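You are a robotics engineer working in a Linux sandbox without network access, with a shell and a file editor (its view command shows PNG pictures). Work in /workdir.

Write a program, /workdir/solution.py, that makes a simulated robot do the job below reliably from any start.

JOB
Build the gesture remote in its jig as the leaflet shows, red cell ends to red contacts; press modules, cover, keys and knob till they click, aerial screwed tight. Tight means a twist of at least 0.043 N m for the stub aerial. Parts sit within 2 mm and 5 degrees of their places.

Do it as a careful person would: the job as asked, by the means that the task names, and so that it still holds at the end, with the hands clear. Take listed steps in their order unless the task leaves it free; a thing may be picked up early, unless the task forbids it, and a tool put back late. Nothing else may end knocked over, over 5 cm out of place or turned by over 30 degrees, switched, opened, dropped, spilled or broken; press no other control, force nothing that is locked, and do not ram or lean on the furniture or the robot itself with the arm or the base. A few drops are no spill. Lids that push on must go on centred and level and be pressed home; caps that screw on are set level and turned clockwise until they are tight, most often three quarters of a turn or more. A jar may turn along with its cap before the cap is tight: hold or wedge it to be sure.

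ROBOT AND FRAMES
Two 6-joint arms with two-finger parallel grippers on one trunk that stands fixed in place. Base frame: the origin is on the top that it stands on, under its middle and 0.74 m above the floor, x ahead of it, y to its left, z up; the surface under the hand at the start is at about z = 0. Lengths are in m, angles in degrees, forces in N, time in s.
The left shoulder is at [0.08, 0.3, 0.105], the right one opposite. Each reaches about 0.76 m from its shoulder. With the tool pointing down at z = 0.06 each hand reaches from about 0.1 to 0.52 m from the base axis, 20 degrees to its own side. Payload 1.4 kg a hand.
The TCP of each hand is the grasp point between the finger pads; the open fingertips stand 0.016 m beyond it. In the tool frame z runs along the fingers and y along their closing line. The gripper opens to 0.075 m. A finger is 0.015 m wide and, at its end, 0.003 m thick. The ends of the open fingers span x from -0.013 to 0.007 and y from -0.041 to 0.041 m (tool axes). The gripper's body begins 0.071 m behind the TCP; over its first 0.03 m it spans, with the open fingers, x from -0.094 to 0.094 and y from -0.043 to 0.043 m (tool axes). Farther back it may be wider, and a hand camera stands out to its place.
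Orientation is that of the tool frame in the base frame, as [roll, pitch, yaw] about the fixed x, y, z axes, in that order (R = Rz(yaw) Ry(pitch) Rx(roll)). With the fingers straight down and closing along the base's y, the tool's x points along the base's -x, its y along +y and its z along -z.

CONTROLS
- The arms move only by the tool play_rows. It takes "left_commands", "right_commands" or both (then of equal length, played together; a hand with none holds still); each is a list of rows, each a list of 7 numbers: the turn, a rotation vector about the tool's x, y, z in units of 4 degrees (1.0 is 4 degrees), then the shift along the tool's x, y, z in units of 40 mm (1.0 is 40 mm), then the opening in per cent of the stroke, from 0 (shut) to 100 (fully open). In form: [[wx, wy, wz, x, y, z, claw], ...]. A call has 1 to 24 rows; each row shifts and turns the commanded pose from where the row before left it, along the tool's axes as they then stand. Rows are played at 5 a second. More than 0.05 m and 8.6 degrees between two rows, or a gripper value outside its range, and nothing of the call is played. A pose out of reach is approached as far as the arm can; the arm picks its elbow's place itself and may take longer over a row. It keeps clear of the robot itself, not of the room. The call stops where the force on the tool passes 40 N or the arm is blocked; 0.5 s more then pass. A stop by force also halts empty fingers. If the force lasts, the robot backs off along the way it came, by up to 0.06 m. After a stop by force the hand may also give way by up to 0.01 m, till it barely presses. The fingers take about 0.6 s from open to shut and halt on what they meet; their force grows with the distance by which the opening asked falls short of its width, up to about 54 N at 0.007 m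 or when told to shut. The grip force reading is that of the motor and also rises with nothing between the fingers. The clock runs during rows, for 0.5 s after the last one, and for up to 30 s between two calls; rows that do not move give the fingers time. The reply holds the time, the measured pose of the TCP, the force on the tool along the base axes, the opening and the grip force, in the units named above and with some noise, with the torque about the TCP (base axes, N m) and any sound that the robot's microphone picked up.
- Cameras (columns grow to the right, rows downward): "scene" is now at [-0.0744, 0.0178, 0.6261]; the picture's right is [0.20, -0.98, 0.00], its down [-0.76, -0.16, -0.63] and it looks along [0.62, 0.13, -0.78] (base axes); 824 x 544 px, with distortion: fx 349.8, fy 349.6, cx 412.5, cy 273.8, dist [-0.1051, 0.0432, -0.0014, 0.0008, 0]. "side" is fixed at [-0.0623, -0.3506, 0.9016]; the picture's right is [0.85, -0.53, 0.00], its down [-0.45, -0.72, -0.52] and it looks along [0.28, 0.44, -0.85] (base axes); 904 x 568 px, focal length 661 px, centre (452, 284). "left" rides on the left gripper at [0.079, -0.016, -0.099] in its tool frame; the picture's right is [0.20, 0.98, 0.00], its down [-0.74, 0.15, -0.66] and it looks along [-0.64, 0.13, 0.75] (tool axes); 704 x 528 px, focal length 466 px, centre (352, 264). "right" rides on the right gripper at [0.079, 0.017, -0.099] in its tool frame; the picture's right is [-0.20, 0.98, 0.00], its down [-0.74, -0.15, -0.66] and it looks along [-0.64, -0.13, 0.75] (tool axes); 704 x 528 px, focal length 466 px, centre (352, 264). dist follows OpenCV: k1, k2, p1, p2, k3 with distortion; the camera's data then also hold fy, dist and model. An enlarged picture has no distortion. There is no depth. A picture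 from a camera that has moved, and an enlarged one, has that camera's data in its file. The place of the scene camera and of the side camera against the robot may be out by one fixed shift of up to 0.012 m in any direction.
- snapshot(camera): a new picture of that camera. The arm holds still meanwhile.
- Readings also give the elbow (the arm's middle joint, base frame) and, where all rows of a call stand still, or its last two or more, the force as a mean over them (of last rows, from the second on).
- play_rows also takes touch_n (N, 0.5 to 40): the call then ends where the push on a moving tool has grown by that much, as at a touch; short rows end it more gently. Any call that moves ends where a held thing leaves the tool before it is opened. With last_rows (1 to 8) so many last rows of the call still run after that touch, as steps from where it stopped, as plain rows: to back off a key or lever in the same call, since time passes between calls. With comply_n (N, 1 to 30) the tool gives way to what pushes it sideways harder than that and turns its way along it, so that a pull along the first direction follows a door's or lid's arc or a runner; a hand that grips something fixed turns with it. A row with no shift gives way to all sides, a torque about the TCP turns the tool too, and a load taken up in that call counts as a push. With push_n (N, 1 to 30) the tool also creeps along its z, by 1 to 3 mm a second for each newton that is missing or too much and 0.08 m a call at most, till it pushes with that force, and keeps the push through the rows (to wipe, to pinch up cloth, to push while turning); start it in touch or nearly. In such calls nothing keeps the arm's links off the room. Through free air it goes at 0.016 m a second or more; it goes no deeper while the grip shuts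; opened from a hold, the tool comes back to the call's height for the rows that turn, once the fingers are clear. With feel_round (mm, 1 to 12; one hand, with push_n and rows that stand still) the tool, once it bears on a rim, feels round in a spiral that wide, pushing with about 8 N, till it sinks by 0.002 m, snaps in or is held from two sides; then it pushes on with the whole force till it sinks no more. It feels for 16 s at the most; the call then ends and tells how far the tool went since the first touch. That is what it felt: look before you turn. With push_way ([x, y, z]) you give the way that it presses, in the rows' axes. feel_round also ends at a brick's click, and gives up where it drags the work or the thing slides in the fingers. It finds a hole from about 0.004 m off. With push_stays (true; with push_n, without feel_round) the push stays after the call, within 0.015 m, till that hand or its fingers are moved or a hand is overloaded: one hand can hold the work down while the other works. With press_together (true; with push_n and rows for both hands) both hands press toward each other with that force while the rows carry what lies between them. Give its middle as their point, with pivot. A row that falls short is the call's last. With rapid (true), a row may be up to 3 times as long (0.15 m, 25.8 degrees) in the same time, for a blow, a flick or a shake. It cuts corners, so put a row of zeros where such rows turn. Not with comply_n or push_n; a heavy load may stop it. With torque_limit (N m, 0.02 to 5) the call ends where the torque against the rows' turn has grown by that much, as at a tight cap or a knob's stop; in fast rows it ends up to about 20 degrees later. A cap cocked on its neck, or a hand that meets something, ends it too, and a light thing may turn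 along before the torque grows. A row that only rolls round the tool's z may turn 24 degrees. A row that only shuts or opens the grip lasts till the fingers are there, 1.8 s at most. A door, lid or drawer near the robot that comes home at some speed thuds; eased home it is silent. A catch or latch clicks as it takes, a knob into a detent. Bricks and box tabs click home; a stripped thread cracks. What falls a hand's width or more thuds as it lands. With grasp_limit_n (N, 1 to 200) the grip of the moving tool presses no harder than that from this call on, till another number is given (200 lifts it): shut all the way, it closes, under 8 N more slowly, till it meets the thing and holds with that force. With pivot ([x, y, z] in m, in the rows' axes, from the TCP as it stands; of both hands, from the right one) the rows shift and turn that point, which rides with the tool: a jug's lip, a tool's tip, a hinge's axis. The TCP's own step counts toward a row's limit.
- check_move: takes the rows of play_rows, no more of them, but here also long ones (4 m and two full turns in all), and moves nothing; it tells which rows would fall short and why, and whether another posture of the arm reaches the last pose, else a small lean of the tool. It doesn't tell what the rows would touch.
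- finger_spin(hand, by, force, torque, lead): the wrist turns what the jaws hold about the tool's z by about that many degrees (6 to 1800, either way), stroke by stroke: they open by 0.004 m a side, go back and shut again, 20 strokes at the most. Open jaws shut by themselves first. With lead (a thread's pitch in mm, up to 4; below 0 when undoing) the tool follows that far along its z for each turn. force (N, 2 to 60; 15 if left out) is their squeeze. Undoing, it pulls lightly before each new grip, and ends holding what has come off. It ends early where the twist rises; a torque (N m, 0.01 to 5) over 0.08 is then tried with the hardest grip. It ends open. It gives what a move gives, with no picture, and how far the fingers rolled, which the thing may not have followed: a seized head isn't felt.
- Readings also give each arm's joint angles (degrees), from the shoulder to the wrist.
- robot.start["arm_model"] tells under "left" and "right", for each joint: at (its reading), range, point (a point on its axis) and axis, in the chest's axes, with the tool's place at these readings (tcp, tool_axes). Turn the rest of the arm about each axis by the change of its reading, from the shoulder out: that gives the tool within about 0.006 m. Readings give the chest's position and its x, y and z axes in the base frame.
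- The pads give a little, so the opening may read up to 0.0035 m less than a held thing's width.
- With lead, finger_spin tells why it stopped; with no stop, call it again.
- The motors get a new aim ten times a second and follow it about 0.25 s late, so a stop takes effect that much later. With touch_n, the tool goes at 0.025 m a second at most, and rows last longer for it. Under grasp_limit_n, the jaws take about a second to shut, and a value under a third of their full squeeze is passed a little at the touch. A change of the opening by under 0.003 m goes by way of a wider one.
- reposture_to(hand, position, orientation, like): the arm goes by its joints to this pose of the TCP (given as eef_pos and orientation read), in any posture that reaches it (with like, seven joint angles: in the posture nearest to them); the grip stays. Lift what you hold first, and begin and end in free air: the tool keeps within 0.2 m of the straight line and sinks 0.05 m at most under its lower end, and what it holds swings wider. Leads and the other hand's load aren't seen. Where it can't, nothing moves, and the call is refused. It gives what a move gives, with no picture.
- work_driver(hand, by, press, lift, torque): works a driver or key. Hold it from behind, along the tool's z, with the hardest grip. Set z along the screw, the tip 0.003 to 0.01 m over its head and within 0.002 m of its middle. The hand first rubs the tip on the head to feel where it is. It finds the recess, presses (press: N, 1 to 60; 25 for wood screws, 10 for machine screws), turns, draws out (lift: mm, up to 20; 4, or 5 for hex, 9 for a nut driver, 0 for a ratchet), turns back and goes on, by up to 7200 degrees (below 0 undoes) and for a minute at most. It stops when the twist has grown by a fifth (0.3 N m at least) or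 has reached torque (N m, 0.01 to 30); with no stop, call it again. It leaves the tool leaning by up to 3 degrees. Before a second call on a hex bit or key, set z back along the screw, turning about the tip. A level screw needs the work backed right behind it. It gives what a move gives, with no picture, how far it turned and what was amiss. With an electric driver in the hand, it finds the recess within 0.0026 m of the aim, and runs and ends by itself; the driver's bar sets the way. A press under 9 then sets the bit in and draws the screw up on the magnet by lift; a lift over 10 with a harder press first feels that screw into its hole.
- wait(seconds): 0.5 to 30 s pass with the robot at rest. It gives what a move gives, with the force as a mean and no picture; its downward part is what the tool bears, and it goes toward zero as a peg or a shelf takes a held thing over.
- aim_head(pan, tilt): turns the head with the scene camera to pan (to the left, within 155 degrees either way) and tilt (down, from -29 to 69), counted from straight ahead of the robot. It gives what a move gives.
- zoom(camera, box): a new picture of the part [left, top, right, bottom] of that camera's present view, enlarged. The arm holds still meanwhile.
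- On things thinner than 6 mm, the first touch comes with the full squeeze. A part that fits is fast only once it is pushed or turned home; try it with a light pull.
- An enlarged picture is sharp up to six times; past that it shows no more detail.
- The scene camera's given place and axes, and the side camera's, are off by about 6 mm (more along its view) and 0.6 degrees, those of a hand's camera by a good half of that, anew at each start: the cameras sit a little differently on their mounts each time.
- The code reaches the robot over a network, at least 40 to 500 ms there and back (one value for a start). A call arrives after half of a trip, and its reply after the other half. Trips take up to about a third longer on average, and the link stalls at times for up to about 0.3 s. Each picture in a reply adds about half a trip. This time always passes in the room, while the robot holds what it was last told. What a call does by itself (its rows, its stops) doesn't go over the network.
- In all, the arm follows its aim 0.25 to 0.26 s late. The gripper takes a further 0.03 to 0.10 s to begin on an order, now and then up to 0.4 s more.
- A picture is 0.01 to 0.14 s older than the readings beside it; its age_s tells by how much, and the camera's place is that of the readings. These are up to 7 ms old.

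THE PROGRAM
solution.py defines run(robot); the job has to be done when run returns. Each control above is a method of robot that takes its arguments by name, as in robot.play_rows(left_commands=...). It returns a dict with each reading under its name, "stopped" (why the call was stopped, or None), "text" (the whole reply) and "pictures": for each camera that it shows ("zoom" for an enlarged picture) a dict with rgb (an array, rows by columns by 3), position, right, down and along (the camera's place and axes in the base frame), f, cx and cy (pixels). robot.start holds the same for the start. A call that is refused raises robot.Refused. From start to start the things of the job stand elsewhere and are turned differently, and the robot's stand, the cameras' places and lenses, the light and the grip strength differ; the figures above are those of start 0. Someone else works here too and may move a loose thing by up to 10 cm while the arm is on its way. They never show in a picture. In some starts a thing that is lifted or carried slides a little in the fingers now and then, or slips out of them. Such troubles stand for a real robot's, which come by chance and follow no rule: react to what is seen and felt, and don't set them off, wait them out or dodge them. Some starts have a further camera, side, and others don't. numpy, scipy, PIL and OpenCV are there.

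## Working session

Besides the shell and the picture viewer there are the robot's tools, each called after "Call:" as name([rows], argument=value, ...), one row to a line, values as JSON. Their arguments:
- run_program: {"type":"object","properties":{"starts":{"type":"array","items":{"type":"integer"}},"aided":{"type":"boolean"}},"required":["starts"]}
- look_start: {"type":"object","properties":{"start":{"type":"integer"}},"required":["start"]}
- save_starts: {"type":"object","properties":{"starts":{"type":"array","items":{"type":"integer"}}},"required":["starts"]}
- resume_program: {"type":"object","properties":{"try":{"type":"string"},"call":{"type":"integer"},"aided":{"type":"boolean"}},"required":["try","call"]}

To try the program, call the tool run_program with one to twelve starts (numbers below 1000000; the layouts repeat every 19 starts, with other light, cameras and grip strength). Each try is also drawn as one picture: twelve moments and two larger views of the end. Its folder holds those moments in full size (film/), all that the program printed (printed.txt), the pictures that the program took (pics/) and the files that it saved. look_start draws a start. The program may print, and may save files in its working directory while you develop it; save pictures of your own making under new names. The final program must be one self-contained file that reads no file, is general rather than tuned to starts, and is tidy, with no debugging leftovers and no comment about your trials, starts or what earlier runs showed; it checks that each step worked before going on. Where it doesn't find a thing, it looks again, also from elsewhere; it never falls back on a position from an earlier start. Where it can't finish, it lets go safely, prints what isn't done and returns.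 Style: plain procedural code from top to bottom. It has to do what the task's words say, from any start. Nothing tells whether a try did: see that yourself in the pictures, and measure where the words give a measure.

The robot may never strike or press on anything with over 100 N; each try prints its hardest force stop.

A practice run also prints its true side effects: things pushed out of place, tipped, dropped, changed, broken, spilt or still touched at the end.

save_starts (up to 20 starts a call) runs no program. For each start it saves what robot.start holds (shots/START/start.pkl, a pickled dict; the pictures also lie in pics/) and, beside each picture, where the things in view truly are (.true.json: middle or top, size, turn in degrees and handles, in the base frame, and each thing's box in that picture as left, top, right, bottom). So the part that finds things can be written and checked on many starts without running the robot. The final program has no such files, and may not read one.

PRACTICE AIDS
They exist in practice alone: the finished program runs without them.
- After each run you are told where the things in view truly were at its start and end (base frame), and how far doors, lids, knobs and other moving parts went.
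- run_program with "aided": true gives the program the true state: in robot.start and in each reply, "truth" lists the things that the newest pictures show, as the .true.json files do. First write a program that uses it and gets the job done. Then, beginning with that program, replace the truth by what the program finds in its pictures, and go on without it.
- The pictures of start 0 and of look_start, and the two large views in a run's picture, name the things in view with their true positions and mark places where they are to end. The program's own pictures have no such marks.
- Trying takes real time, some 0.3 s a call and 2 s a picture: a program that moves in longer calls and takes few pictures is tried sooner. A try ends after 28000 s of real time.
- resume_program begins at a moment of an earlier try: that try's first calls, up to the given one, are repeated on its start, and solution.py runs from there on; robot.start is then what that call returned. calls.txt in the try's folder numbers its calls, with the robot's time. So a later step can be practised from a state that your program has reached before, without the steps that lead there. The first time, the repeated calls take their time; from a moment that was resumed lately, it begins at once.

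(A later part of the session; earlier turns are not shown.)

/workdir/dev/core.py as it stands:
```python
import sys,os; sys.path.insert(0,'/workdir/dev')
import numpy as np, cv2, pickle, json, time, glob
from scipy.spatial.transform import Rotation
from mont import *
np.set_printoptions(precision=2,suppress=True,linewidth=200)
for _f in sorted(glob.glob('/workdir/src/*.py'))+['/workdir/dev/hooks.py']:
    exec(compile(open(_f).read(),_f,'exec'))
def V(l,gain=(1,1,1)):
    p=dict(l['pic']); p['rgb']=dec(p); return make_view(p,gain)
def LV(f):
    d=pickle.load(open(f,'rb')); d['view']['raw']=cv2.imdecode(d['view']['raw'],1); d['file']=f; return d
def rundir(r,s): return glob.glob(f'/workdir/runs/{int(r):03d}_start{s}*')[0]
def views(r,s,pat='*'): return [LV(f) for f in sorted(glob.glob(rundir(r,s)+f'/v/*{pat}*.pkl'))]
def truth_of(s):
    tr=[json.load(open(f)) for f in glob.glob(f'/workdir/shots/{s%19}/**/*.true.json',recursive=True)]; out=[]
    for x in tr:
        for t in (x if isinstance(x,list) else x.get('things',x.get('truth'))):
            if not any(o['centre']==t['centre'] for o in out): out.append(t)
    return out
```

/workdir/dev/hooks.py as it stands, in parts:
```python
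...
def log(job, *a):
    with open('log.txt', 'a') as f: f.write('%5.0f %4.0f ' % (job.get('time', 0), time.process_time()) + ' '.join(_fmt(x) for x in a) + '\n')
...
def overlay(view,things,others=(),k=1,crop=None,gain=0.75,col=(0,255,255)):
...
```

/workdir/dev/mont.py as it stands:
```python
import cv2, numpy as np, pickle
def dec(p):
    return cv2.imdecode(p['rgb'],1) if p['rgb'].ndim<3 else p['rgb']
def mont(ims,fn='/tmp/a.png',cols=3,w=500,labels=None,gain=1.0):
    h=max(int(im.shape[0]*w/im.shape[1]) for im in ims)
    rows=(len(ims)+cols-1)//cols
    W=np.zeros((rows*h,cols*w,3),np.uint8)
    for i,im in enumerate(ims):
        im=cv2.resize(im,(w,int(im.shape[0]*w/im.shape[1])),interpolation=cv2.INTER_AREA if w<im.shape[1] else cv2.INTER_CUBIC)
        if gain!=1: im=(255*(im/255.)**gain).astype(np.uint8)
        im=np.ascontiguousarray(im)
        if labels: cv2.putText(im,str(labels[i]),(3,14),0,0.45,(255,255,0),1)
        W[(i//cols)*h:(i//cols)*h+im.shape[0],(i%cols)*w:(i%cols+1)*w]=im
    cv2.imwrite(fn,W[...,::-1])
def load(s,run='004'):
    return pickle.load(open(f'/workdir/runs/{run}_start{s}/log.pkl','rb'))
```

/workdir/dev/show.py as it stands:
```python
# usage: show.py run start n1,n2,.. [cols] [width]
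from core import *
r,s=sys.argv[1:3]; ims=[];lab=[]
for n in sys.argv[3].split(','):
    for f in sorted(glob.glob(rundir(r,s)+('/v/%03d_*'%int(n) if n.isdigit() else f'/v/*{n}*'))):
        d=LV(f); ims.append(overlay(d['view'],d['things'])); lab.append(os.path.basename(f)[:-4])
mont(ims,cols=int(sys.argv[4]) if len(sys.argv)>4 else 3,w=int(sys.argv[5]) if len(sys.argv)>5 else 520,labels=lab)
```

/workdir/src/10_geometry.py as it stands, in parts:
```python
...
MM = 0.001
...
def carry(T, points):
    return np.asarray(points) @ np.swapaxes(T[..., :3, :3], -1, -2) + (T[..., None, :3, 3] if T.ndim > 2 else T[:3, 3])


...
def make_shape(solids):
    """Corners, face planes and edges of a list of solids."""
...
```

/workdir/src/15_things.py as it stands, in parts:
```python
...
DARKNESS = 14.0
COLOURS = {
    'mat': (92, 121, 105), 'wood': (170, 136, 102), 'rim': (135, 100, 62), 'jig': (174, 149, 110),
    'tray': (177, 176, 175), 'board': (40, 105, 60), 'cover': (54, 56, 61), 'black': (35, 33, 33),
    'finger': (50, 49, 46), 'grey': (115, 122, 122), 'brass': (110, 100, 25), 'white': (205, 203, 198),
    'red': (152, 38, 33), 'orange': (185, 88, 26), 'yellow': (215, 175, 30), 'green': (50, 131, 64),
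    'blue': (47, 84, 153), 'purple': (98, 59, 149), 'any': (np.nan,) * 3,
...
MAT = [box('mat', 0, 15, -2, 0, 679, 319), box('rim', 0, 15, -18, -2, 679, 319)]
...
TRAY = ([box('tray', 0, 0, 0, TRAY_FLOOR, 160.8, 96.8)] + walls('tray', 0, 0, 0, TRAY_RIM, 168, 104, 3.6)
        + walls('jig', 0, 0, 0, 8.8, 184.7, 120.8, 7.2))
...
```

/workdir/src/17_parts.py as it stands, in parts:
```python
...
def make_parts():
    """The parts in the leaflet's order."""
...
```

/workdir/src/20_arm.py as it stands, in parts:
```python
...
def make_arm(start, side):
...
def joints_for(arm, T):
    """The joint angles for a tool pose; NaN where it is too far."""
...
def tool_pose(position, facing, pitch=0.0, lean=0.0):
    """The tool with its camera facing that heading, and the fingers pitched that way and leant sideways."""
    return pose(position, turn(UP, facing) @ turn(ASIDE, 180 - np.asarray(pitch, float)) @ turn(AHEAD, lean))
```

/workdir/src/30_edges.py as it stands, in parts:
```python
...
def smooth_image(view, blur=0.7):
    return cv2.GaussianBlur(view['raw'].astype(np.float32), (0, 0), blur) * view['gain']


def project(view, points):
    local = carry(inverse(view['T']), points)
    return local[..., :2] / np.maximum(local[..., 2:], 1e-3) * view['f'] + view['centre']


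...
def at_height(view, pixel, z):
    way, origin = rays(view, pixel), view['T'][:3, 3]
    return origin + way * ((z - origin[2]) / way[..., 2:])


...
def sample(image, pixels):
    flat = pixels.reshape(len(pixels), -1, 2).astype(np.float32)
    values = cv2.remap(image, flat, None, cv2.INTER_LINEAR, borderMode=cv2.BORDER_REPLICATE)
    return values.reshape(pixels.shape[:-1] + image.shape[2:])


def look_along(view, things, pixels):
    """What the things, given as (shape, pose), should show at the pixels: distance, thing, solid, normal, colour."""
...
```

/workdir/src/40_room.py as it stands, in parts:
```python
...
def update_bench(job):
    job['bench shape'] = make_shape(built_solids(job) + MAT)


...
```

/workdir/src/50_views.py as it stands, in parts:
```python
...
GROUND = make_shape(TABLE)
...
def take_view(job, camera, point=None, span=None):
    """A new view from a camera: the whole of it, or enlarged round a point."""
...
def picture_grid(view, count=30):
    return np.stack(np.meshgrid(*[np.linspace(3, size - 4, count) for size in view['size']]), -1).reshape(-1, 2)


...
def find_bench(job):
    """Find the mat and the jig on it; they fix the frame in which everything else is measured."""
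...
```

View /tmp/b.png

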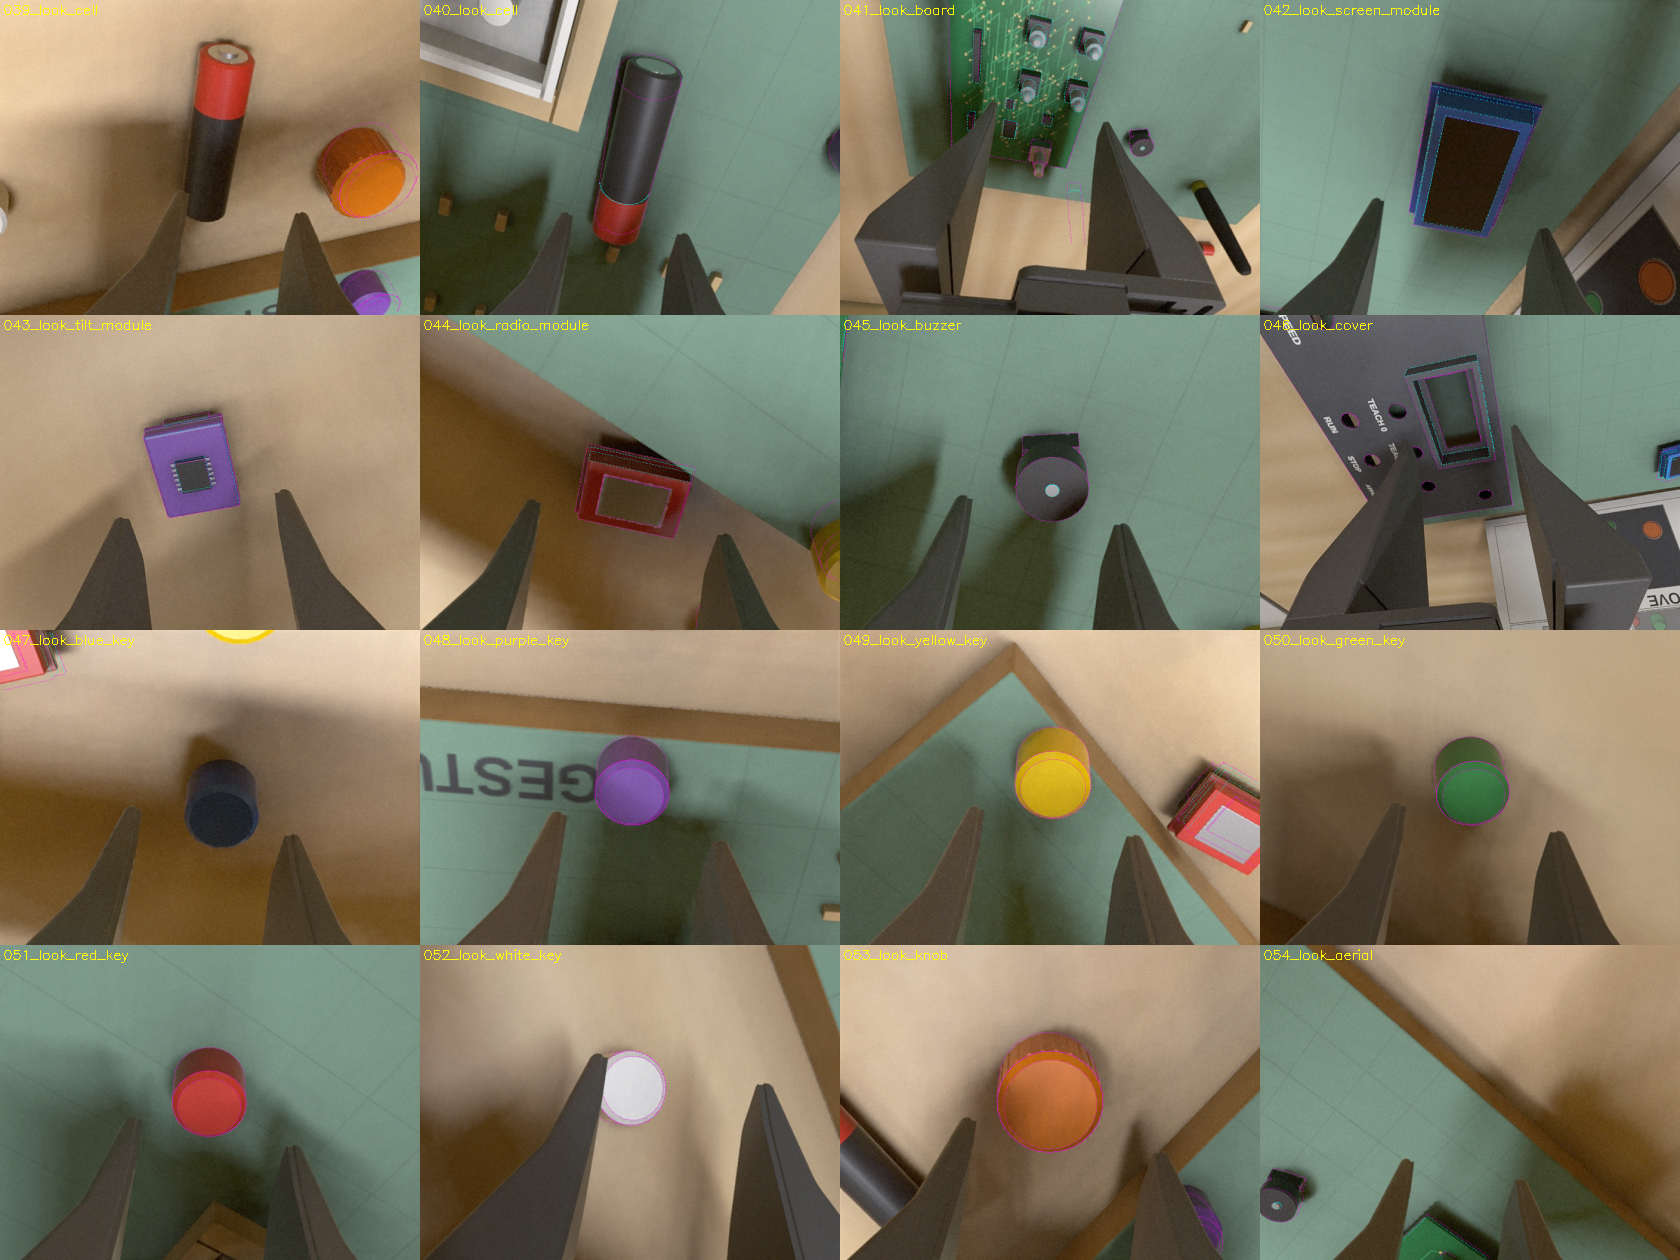

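View /tmp/a.png

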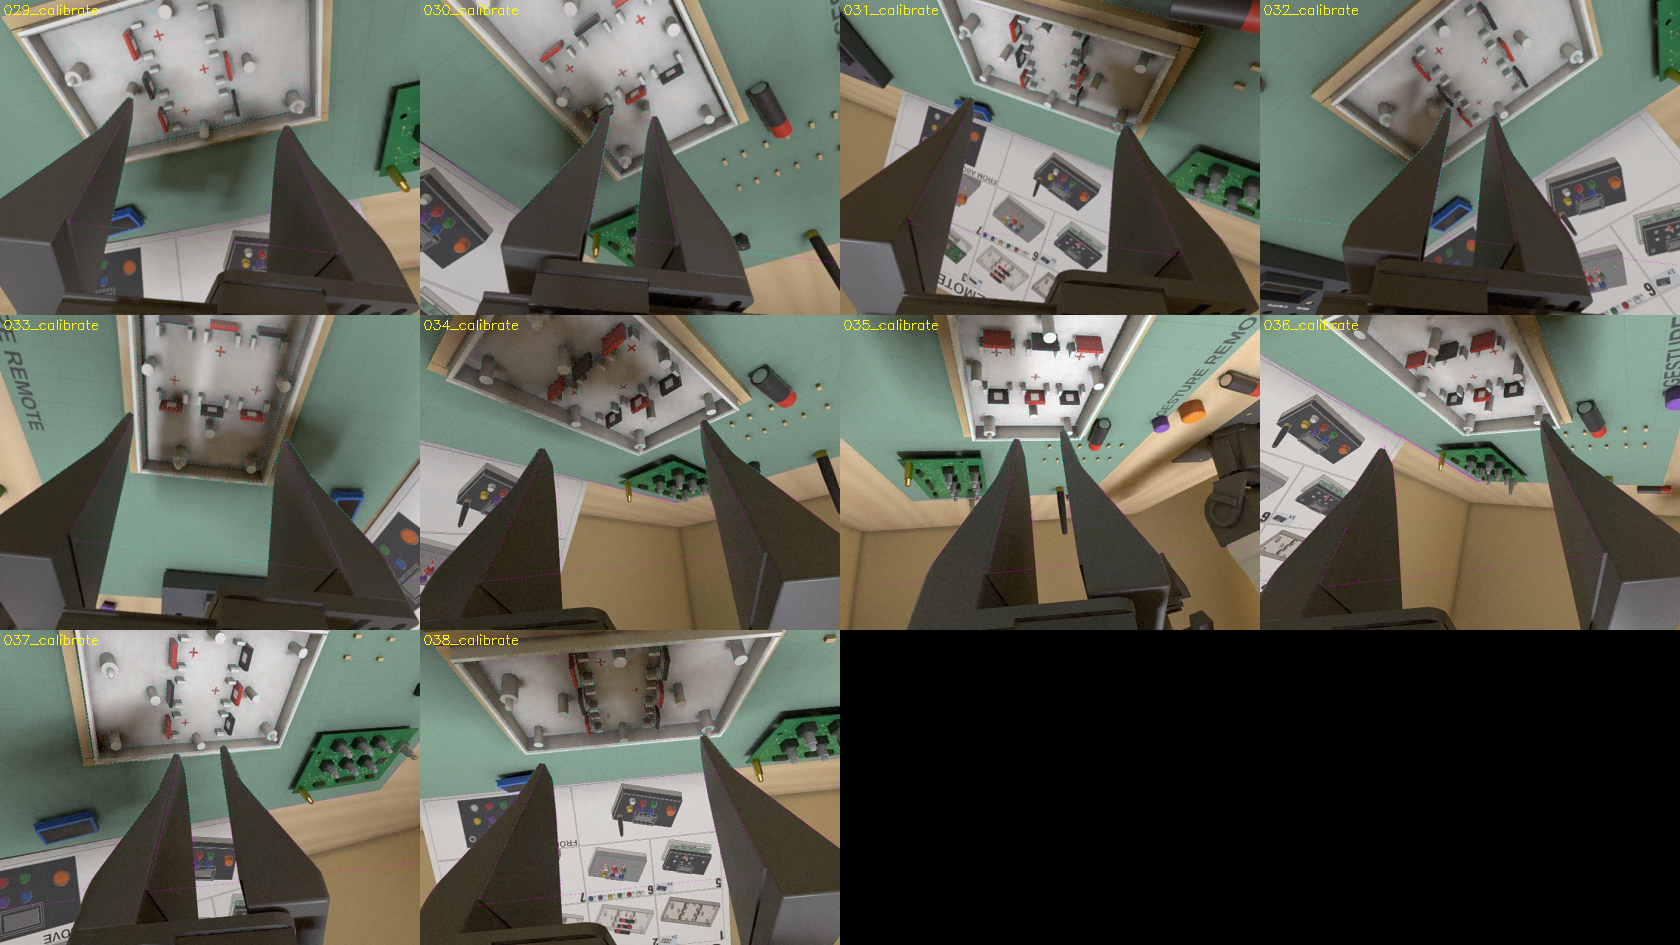

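```bash
cd /workdir && grep -v "  view\|  search" runs/005_start7/log.txt | cut -c1-130 | cut -c12- | head -90; python -c "import matplotlib" ; python -c "import sklearn"
```

```text
bench 0.69 [332.9 53.2 14.1] -90.18
found cover [405.5 -146.8 35.0] 0.10 0.89 0.53
found green key [372.0 -281.3 24.0] 0.08 0.76 0.91
found white key [288.8 -266.5 26.0] 89.91 0.25 0.37
found board [421.5 267.5 41.3] 0.17 0.45 0.67
found knob [350.5 409.7 12.1] 90.51 0.62 0.56
found cell [318.3 333.0 24.5] 8.01 0.62 0.68
found screen module [162.5 9.1 8.4] 38.97 0.63 0.86
found buzzer [226.5 101.0 25.1] 0.20 0.77 0.71
found aerial [256.0 347.1 58.5] 0.22 0.77 0.78
found tilt module [207.9 199.9 24.0] 0.95 0.57 0.84
found cell [122.4 -101.0 6.5] 2.11 0.47 0.71
found red key [169.7 -229.7 6.1] 0.32 0.77 0.85
found purple key [123.0 -140.8 6.0] 0.06 0.60 0.78
found yellow key [159.5 -136.3 6.0] 179.61 0.56 0.52
found cell [126.7 212.3 13.9] 60.88 0.47 0.67
found radio module [247.5 -232.1 24.3] 0.15 0.53 0.59
found blue key [335.3 -294.2 8.6] 102.54 0.27 0.42
cmp cell [-19.3 -9.7 6.9] 0 60.88 165.00 160.24
cmp cell [-19.6 -6.0 -0.5] 0 2.11 157.00 156.49
cmp cell [-18.7 -8.0 -0.5] 0 8.01 59.00 58.06
cmp board [-18.5 -7.5 -1.7] 0 0.17 -90.00 -90.23
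cmp tilt module [-19.1 -7.1 0.0] 0 0.95 45.00 -135.23
cmp screen module [-19.5 -6.9 -0.6] 39 38.97 -69.00 110.93
cmp radio module [-20.5 -6.1 -0.7] 0 0.15 -2.00 -2.95
cmp buzzer [-19.5 -7.0 0.1] 0 0.20 175.00 84.40
cmp cover [-20.5 -6.8 -1.0] 0 0.10 -107.00 -106.77
cmp blue key [-21.7 -8.2 0.6] 90 102.54 -180.00 67.60
cmp purple key [-20.0 -5.8 0.0] 0 0.06 -87.00 -3.12
cmp yellow key [-20.5 -6.3 0.0] 180 179.61 157.00 3.11
cmp green key [-21.0 -6.3 0.0] 0 0.08 171.00 -3.19
cmp red key [-20.3 -5.7 0.1] 0 0.32 -96.00 0.72
cmp white key [-21.2 -5.5 2.0] 0 89.91 35.00 -113.75
cmp knob [-18.5 -8.3 0.1] 90 90.51 3.00 12.54
fingers left 0.42 [-3.7 1.2 -0.5 -0.3 -0.0 0.2]
locate left 0.57 [-20.7 -11.0 -1.2 -0.9 -1.1 -2.7]
fingers left 0.49 [-3.0 0.7 -1.0 -0.6 -0.3 -0.2]
locate left 0.63 [-2.2 2.4 1.0 0.6 -0.0 0.6]
fingers left 0.36 [-4.0 1.1 0.0 -0.4 -0.1 -0.1]
locate left 0.52 [-2.2 -0.1 -1.6 0.4 -0.4 -0.3]
fingers left 0.43 [-3.3 0.8 -0.3 -0.7 -0.2 -0.4]
locate left 0.62 [-0.3 0.5 0.2 -0.0 -0.1 0.3]
fingers left 0.45 [-3.9 1.1 0.2 -0.3 0.0 -0.1]
locate left 0.48 [1.4 -1.6 -0.8 0.3 0.2 -0.2]
errors [-0.0 -0.2 0.3 -0.7 0.2 0.8 -2.0 -0.5 0.0 0.8 -0.4 -0.0 -1.0 -0.0 -0.3 -0.2 -0.3 0.1 0.2 0.7]
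fingers right 0.42 [1.3 -0.8 -2.6 0.0 0.0 -0.2]
locate right 0.55 [-25.0 1.5 -4.7 2.4 -0.3 2.0]
fingers right 0.41 [1.9 -0.7 -3.5 0.3 -0.2 -0.0]
locate right 0.63 [-1.3 -0.4 1.3 0.6 -0.8 -0.5]
fingers right 0.39 [1.3 -0.8 -2.6 0.0 0.1 -0.3]
locate right 0.61 [0.7 -0.2 -1.1 -1.0 0.2 0.3]
fingers right 0.42 [1.4 -0.8 -2.8 0.2 -0.1 0.1]
locate right 0.63 [1.9 -1.7 1.7 0.2 -0.5 -0.7]
fingers right 0.41 [1.3 -0.8 -2.8 0.0 -0.0 -0.2]
locate right 0.58 [-0.2 0.3 0.0 -0.0 0.5 0.3]
errors [-0.2 0.2 0.1 -1.2 -1.0 -0.8 -2.5 -0.9 0.1 -0.7 -0.9 -0.0 -0.9 -0.1 0.1 0.3 0.1 -0.1 -0.2 0.5]
locate left 0.59 [4.5 0.0 -4.2 -0.4 -1.0 0.2]
look cell [6.1 3.3 -17.9] 1.68 -11.54
locate left 0.00 [0.4 0.0 0.4 0.0 -0.0 -0.0]
look cell [-1.0 -2.2 0.0] 1.64 -1.01
locate left 0.86 [-0.0 -0.5 -0.4 -0.0 -0.1 0.1]
look cell [-0.1 2.0 -2.4] 3.21 14.69
locate left 0.50 [0.1 0.0 1.1 -0.3 0.3 0.3]
look board [-1.2 -0.7 1.7] 0.46 27.82
locate left 0.61 [1.6 -0.0 -0.4 0.0 -0.0 0.1]
look screen module [-0.3 -0.6 -0.2] 38.54 -0.37
locate left 0.68 [0.7 -0.0 -1.4 0.0 -0.6 0.0]
look tilt module [1.6 -0.4 -4.4] 1.83 12.92
locate right 0.91 [0.0 1.3 -0.8 0.1 -0.0 -0.1]
look radio module None None None
locate left 0.32 [1.6 0.2 -0.1 -0.0 -0.1 0.1]
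look buzzer [0.4 0.8 -1.3] 0.19 16.63
locate right 0.50 [-0.3 0.7 1.2 0.2 0.2 0.2]
look cover None None None
ERR blue key no way to grip the blue key
locate left 0.00 [0.0 0.0 0.0 -0.0 0.0 -0.0]
look purple key None None None
  reply left 10 {}  {'left hand out of reach, approached as far as the arm can': 'row 6 (row 6: the arm would meet the 
travel fell short 47.54 20.54 None
  reply left 4 {}  {'left hand out of reach, approached as far as the arm can': 'row 1 (row 1: the arm would meet the o
travel fell short 47.01 20.10 None
  reply left 4 {}  {'left hand out of reach, approached as far as the arm can': 'row 1 (row 1: the arm would meet the o
travel fell short 46.93 20.10 None
ERR yellow key the left hand did not get through
  reply left 34 {}  {'the right upper arm leant on something, up to 5 N': ''} F [4.6 2.5 2.4] w 27.6
locate right 0.76 [-0.0 -0.5 0.2 -0.0 -0.2 -0.4]
look green key [0.6 -1.7 -2.2] 0.20 15.69
locate right 0.56 [3.8 -0.0 -5.4 0.5 -0.8 -0.5]
look red key [5.6 -3.3 -7.3] 0.66 -7.43
locate right 0.79 [0.0 2.0 -0.2 0.1 -0.1 -0.6]Traceback (most recent call last):
  File "<string>", line 1, in <module>
    import matplotlib
ModuleNotFoundError: No module named 'matplotlib'
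Traceback (most recent call last):
  File "<string>", line 1, in <module>
    import sklearn
ModuleNotFoundError: No module named 'sklearn'
```

```bash
cd /workdir && python dev/show.py 5 7 look 5 330
```

```text
(no output)
```

View /tmp/a.png

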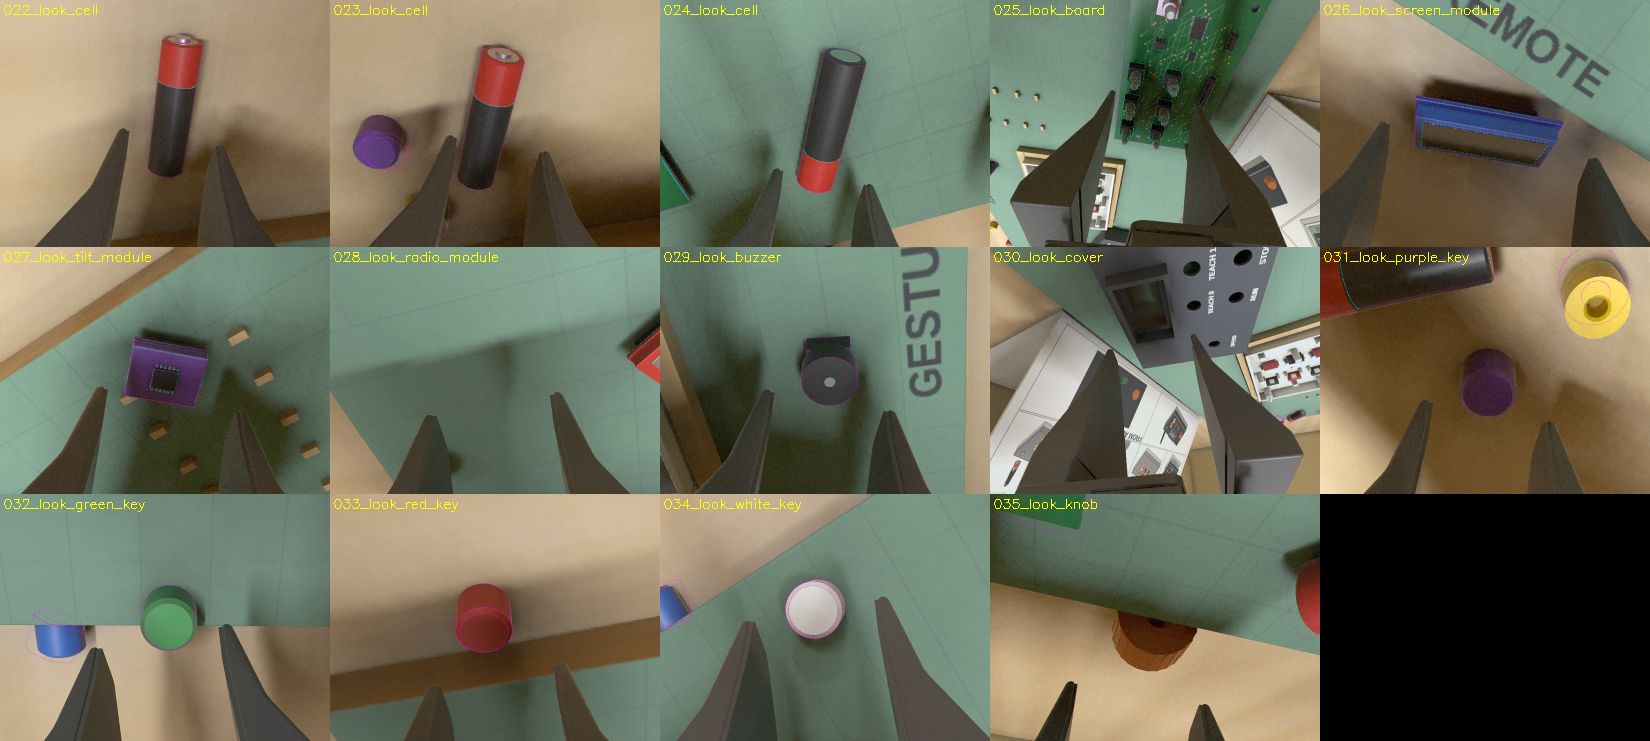

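```bash
cd /workdir && grep -n "leant\|would meet" runs/005_start7/log.txt | cut -c1-260; grep -n "" runs/005_start7/calls.txt | sed -n 96,108p | cut -c1-200; ls runs/005_start7/film runs/005_start7/pics | head -30; cat > dev/t16.py <<'E'
from core import *
# chroma scatter of ground and part pixels
S={}
for s in (0,7):
  for d in views(5,s,'look')+views(5,s,'close'):
    v=d['view']; parts=make_parts()
    if not d['things']: continue
    things=[(make_shape(MAT+TRAY),d['bench']),(GROUND,d['bench'])]+list(v['in front'])+list(d['things'])
    grid=picture_grid(v,120); im=smooth_image(v,1.5); n0=2+len(v['in front'])
    res=[look_along(v,things,grid+o) for o in ([0,0],[9,0],[-9,0],[0,9],[0,-9])]
    ok=np.all([(r[1]==res[0][1])&(r[2]==res[0][2]) for r in res],0); px=sample(im,grid)
    for i in np.flatnonzero(ok&(res[0][1]>=0)):
        w=res[0][1][i]; name=things[w][0]['colours'][res[0][2][i]]
        if w==1 and (abs(at_height(v,grid[i],0)[1])>.4 or not .1<at_height(v,grid[i],0)[0]<.5): continue
        S.setdefault((name,v['camera']=='scene'),[]).append(px[i])
pickle.dump(S,open('/tmp/cols.pkl','wb'))
W=np.full((1000,1600,3),235,np.uint8)
for k,scene in enumerate((False,True)):
  for name in ('wood','mat','finger','black','cover','white','red','orange','yellow','green','blue','purple','board'):
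    if (name,scene) not in S: continue
    a=np.array(S[name,scene]); a=a[np.random.permutation(len(a))[:1200]]; t=np.log(a+DARKNESS)
    x=t[:,0]-t[:,1]; y=t[:,2]-t[:,1]; c=COLOURS[name] if name!='white' else (255,0,255)
    for xx,yy in zip(x,y): cv2.circle(W,(int(k*800+300+xx*280),int(230-yy*190)),1,c,-1)
    for yy,l in zip(t[:,2]-t[:,0],t.mean(1)): cv2.circle(W,(int(k*800+450+yy*220),int(990-(l-2.9)*170)),1,c,-1)
cv2.imwrite('/tmp/a.png',W[...,::-1])
for key,a in S.items():
    a=np.array(a); o=np.argsort(a.sum(1)); print(key,len(a),*[np.median(a[o[int(len(a)*p):int(len(a)*(p+.06))+1]],0).round() for p in (.02,.2,.47,.75,.92)])
E
python dev/t16.py
```

```text
225:  234   42   reply left 10 {}  {'left hand out of reach, approached as far as the arm can': 'row 6 (row 6: the arm would meet the other arm; short by 0.004 m and 5.0 degrees)', 'the left forearm leant on something, up to 7 N': ''} F [2.8 2.8 2.2] w 27.6
227:  235   42   reply left 4 {}  {'left hand out of reach, approached as far as the arm can': 'row 1 (row 1: the arm would meet the other arm; short by 0.017 m and 7.0 degrees)', 'the left forearm leant on something, up to 6 N': ''} F [2.0 0.4 3.4] w 27.6
229:  236   42   reply left 4 {}  {'left hand out of reach, approached as far as the arm can': 'row 1 (row 1: the arm would meet the other arm; short by 0.016 m and 7.0 degrees)', 'the left forearm leant on something, up to 5 N': ''} F [1.8 1.7 1.3] w 27.6
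232:  241   42   reply left 34 {}  {'the right upper arm leant on something, up to 5 N': ''} F [4.6 2.5 2.4] w 27.6
96:96 226.5 s play_rows
97:97 229.4 s play_rows
98:98 230.8 s play_rows
99:99 231.0 s zoom
100:100 233.7 s play_rows
101:101 234.6 s play_rows
102:102 235.6 s play_rows
103:103 241.3 s play_rows
104:104 244.0 s play_rows
105:105 245.3 s play_rows
106:106 249.5 s play_rows
107:107 250.8 s play_rows
108:108 251.0 s zoom
runs/005_start7/film:
00_0s.png
01_13s.png
02_40s.png
03_61s.png
04_76s.png
05_97s.png
06_111s.png
07_138s.png
08_167s.png
09_205s.png
10_249s.png
11_282s.png

runs/005_start7/pics:
000_left.json
000_left.png
000_right.json
000_right.png
000_scene.json
000_scene.png
000_side.json
000_side.png
005_scene.json
005_scene.png
006_zoom.json
006_zoom.png
008_scene.json
008_scene.png
009_zoom.json
('wood', False) 130816 [56. 37. 15.] [86. 66. 45.] [147. 121.  91.] [176. 150. 117.] [205. 175. 138.]
('orange', False) 1273 [91. 33.  4.] [129.  59.  18.] [158.  75.  26.] [181.  87.  35.] [193.  98.  50.]
('finger', False) 34016 [30. 26. 16.] [37. 32. 24.] [44. 38. 29.] [50. 46. 42.] [139. 131. 106.]
('rim', False) 5951 [38. 21.  4.] [55. 34. 13.] [81. 53. 24.] [97. 67. 36.] [120.  85.  50.]
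('mat', False) 152431 [31. 35. 17.] [58. 74. 60.] [ 86. 112.  96.] [ 97. 127. 109.] [106. 141. 121.]
('purple', False) 1462 [39. 20. 33.] [56. 30. 67.] [ 77.  47. 104.] [ 97.  62. 140.] [106.  66. 153.]
('tray', False) 1561 [52. 43. 27.] [79. 73. 64.] [124. 120. 113.] [168. 168. 164.] [214. 224. 223.]
('jig', False) 1311 [41. 27.  8.] [45. 30. 11.] [67. 57. 34.] [173. 146. 108.] [188. 159. 118.]
('black', False) 4993 [20. 11.  3.] [24. 17.  9.] [32. 31. 28.] [46. 44. 43.] [63. 63. 65.]
('red', False) 2140 [64. 14.  7.] [78. 22. 16.] [139.  31.  22.] [166.  43.  36.] [212.  77.  72.]
('board', False) 3471 [16. 28.  7.] [21. 50. 22.] [28. 73. 37.] [47. 93. 60.] [ 87. 126.  93.]
('blue', False) 668 [11. 23. 38.] [27. 45. 86.] [ 27.  51. 103.] [ 49.  84. 165.] [ 93. 119. 190.]
('cover', False) 2189 [30. 28. 26.] [51. 51. 55.] [60. 60. 65.] [68. 68. 73.] [74. 75. 80.]
('any', False) 654 [36. 31. 14.] [48. 35. 17.] [39. 49. 44.] [166. 162. 164.] [342. 353. 382.]
('yellow', False) 936 [57. 49.  3.] [123.  88.  28.] [186. 143.  12.] [213. 169.  19.] [248. 210.  77.]
('green', False) 700 [40. 54. 23.] [30. 77. 34.] [37. 95. 45.] [ 63. 129.  74.] [ 67. 135.  78.]
('white', False) 639 [160. 152. 142.] [177. 172. 163.] [201. 197. 193.] [206. 206. 209.] [212. 212. 215.]
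('mat', True) 86188 [77. 98. 86.] [ 86. 113.  98.] [ 90. 119. 103.] [ 93. 123. 107.] [ 98. 129. 112.]
('cover', True) 3764 [29. 31. 29.] [55. 55. 59.] [58. 59. 63.] [61. 62. 67.] [67. 68. 71.]
('wood', True) 84154 [135. 113.  85.] [159. 132.  98.] [166. 140. 106.] [173. 147. 114.] [183. 156. 123.]
('any', True) 128 [13.  7.  2.] [15. 10.  4.] [38. 48. 41.] [115. 109. 105.] [135. 133. 137.]
('board', True) 1152 [24. 77. 41.] [26. 82. 44.] [30. 87. 47.] [33. 94. 52.] [ 53. 106.  61.]
('grey', True) 1 [62. 65. 62.] [62. 65. 62.] [62. 65. 62.] [62. 65. 62.] [62. 65. 62.]
('black', True) 1084 [19. 14. 12.] [24. 22. 20.] [37. 35. 34.] [49. 48. 50.] [69. 68. 68.]
('tray', True) 6749 [96. 84. 80.] [135. 130. 124.] [180. 178. 175.] [194. 192. 189.] [207. 205. 201.]
('jig', True) 601 [81. 70. 42.] [123. 102.  67.] [156. 128.  89.] [166. 137.  95.] [175. 148. 106.]
('red', True) 260 [132.  32.  23.] [152.  37.  30.] [161.  50.  46.] [169.  54.  51.] [169.  63.  62.]
('purple', True) 166 [ 92.  55. 139.] [ 95.  60. 139.] [101.  62. 153.] [104.  70. 149.] [106.  64. 160.]
('yellow', True) 49 [110.  79.  25.] [178. 147.  44.] [206. 169.  37.] [208. 170.  38.] [204. 172.  45.]
('rim', True) 830 [68. 47. 27.] [81. 56. 31.] [87. 60. 33.] [92. 63. 35.] [98. 68. 39.]
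('blue', True) 38 [ 50.  78. 151.] [ 56.  85. 163.] [ 57.  86. 164.] [ 58.  86. 165.] [ 74.  98. 165.]
('orange', True) 266 [70. 34. 11.] [182.  84.  19.] [192.  96.  33.] [210. 105.  35.] [211. 105.  36.]
('green', True) 30 [ 47. 126.  60.] [ 62. 124.  72.] [ 62. 124.  73.] [ 63. 125.  74.] [ 63. 125.  74.]
('white', True) 62 [174. 173. 168.] [199. 198. 198.] [262. 259. 264.] [275. 271. 275.] [281. 276. 281.]
('grey', False) 1 [31. 29. 18.] [31. 29. 18.] [31. 29. 18.] [31. 29. 18.] [31. 29. 18.]
('brass', True) 3 [53. 58. 13.] [53. 58. 13.] [58. 62. 14.] [58. 63. 14.] [58. 63. 14.]
```

View /tmp/a.png

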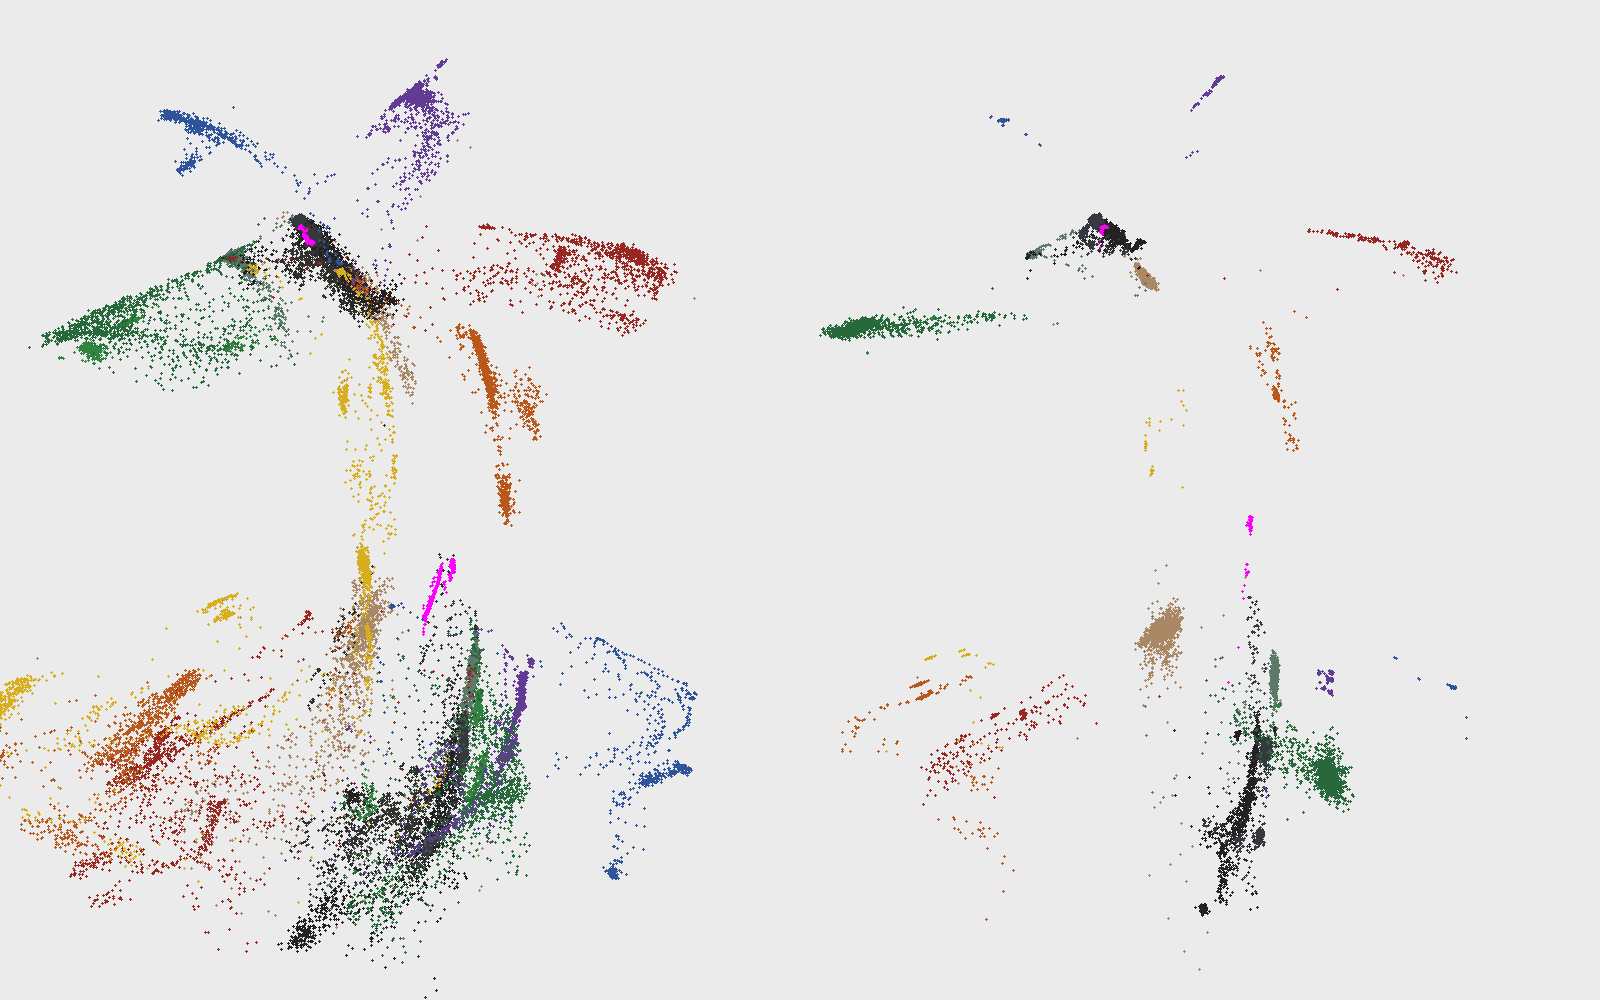

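```bash
cd /workdir && cat > /tmp/t.py <<'E'
import sys; sys.path.insert(0,'/workdir/dev')
from core import *
V_=views(5,0,'scan'); k=824/780
for v,pts in [(V_[1]['view'],[(875-780,258),(1093-780,100)]),(V_[0]['view'],[(95,155),(541,156),(680,485),(5,487)]),(V_[2]['view'],[(358,650-514),(558,857-514)])]:
    print([ (at_height(v,np.array(p)*k,0)*1000).round() for p in pts])
C=np.array([t['centre'] for s in range(19) for t in truth_of(s)]); print(C.min(0),C.max(0))
print(sorted([tuple(c) for c in C if c[0]<.135]))
st=pickle.load(open('shots/0/start.pkl','rb')); arm=make_arm(st,'left')
for r,z,p in [(.23,.16,15),(.33,.2,20),(.36,.22,30),(.3,.18,0),(.3,.2,10)]:
    print(r,z,p,np.degrees(joints_for(arm,tool_pose(arm['foot']+[r,0,z],0,p))),np.degrees(joints_for(arm,tool_pose(arm['foot']+[r,0,z],180,-p))))
print(arm['links'],arm['shoulder'],arm['tcp'],arm['camera'], np.degrees(joints_for(arm,arm['read'])))
E
python /tmp/t.py
```

```text
[array([-75., 839.,   0.]), array([710., 857.,   0.])]
[array([722., 859.,   0.]), array([ 732., -442.,   -0.]), array([ -67., -444.,    0.]), array([-71., 583.,   0.])]
[array([ 729., -436.,    0.]), array([ -61., -443.,    0.])]
[ 0.09 -0.64  0.01] [0.51 0.56 0.04]
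[(np.float64(0.09), np.float64(-0.094), np.float64(0.006)), (np.float64(0.101), np.float64(0.109), np.float64(0.007)), (np.float64(0.113), np.float64(0.306), np.float64(0.007)), (np.float64(0.133), np.float64(-0.164), np.float64(0.007))]
0.23 0.16 15 [ -0.   -12.82 107.28  70.54  -0.    -0.  ] [   0.    -32.35  124.12   73.23    0.   -180.  ]
0.33 0.2 20 [-0.    6.03 80.91 73.06 -0.   -0.  ] [   0.    -13.34  106.     67.34    0.   -180.  ]
0.36 0.22 30 [-0.    4.18 80.74 65.08 -0.   -0.  ] [   0.    -14.54  107.97   56.58    0.   -180.  ]
0.3 0.18 0 [-0.   17.61 71.6  90.79 -0.   -0.  ] [   0.     -2.36   94.41   87.95   -0.   -180.  ]
0.3 0.2 10 [-0.    9.12 76.55 84.33 -0.   -0.  ] [   0.    -10.66   99.66   81.      0.   -180.  ]
[0.26 0.25 0.07] (np.float64(0.020000249998437525), np.float64(0.1053)) [0.04 0.   0.17] [[ 0.2  -0.74 -0.64  0.08]
 [ 0.98  0.15  0.13 -0.02]
 [-0.   -0.66  0.76 -0.1 ]
 [ 0.    0.    0.    1.  ]] [-0.25 24.67 75.38 79.45  0.39 -0.75]
```

```bash
cd /workdir && cat > /tmp/t.py <<'E'
import sys; sys.path.insert(0,'/workdir/dev')
from core import *
ims=[];lab=[]
for s,c in [(11,'scene'),(9,'scene'),(4,'scene'),(3,'scene'),(11,'side'),(9,'side'),(4,'side'),(11,'left'),(9,'left')]:
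    st=pickle.load(open(f'shots/{s}/start.pkl','rb'))
    if c in st['pictures']: ims.append(st['pictures'][c]['rgb']); lab.append((s,c))
mont(ims,cols=3,w=540,labels=lab,gain=.8)
E
python /tmp/t.py
```

```text
(no output)
```

View /tmp/a.png

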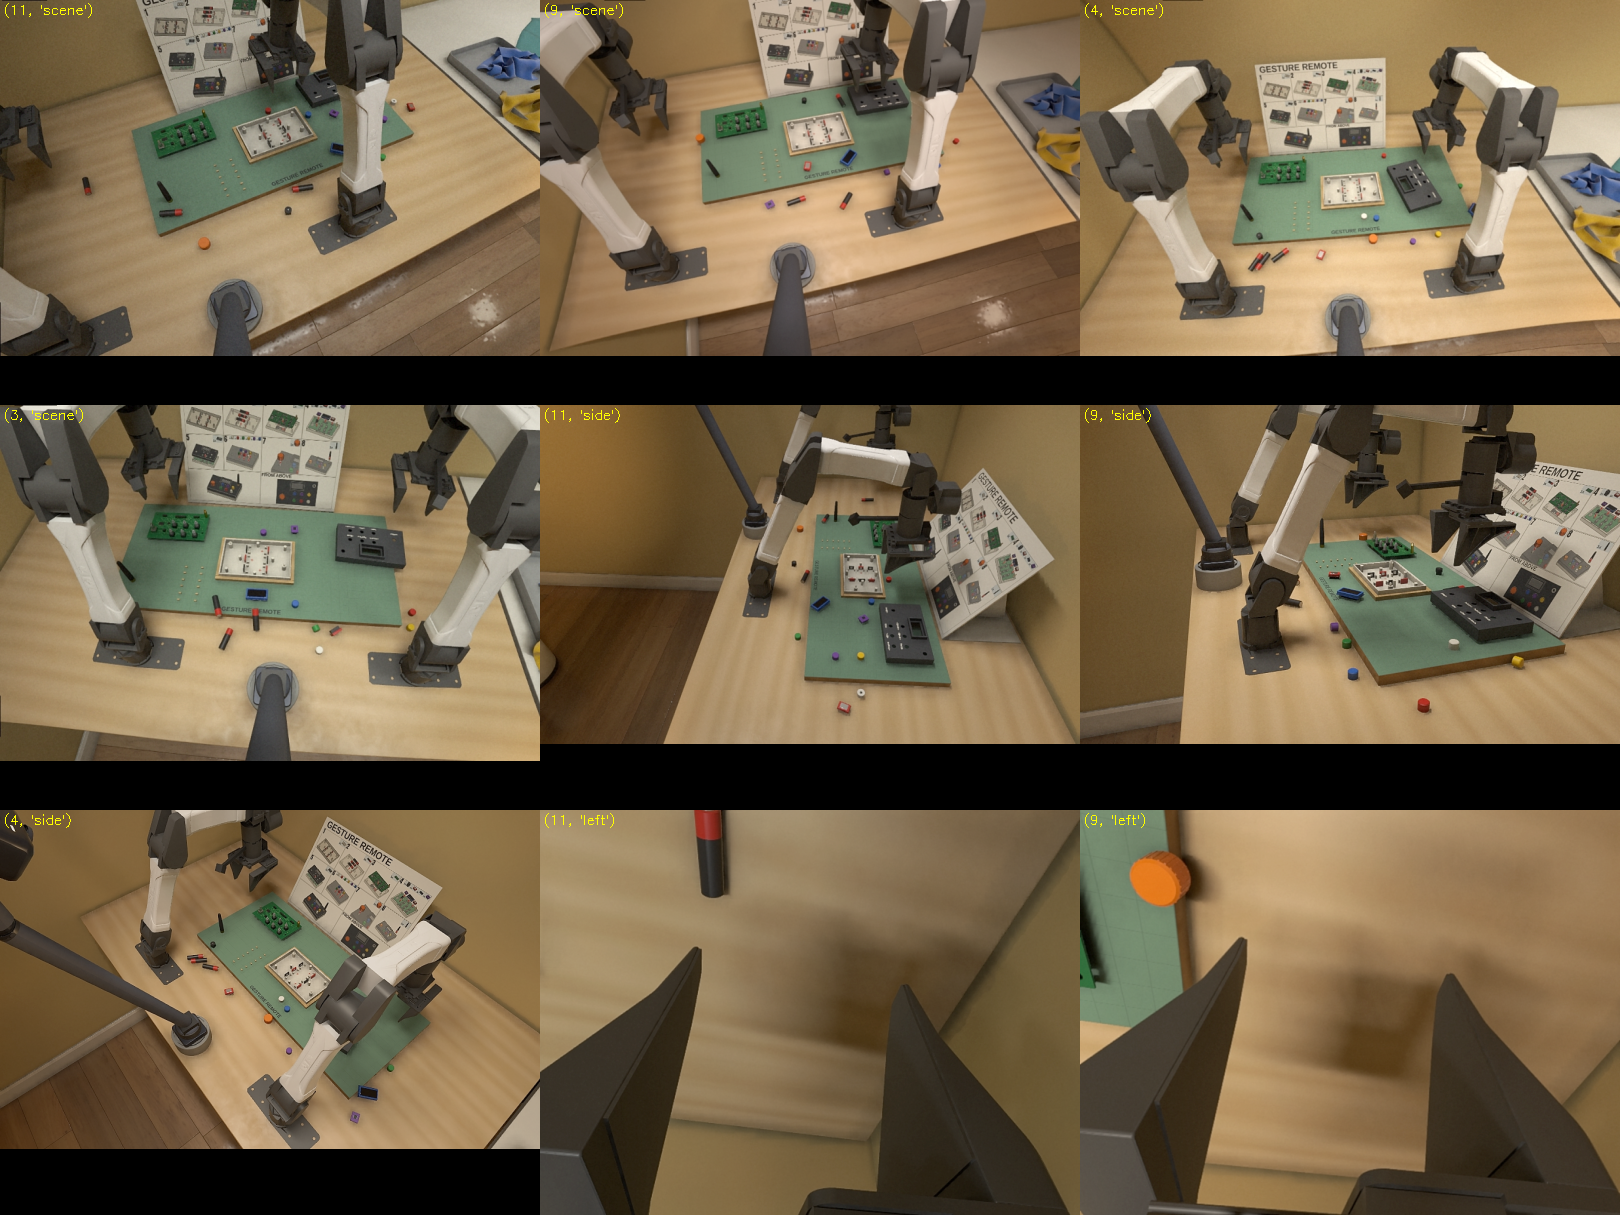

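```bash
cd /workdir && cat > /tmp/t.py <<'E'
import sys; sys.path.insert(0,'/workdir/dev')
from core import *
import types
ims=[]
for s in range(19):
    st=pickle.load(open(f'shots/{s}/start.pkl','rb')); pic=st['pictures']['scene']
    rb=types.SimpleNamespace(snapshot=lambda camera:{'pictures':{camera:pic}},zoom=lambda **k:{'pictures':{'zoom':pic}})
    job={'robot':rb,'arms':[make_arm(st,h) for h in('left','right')],'parts':make_parts(),'eyes':{n:{'picture':p,'gain':None,'fix':np.eye(4)} for n,p in st['pictures'].items()}}
    update_bench(job); os.chdir('/tmp'); ok=find_bench(job); v=take_view(job,'scene'); os.chdir('/workdir')
    im=overlay(v,[]); c=np.array([[-680,-405,-18],[-680,390,-18],[612,390,-18],[612,-405,-18]])*MM
    for a,b in zip(c,np.roll(c,1,0)):
        for p in project(v,carry(job['bench'],np.linspace(a,b,40))): cv2.circle(im,tuple(int(x) for x in np.clip(p,-50,2000)),2,(0,255,255),-1)
    ims.append(im)
mont(ims,cols=5,w=330,labels=range(19))
E
python /tmp/t.py
```

```text
(no output)
```

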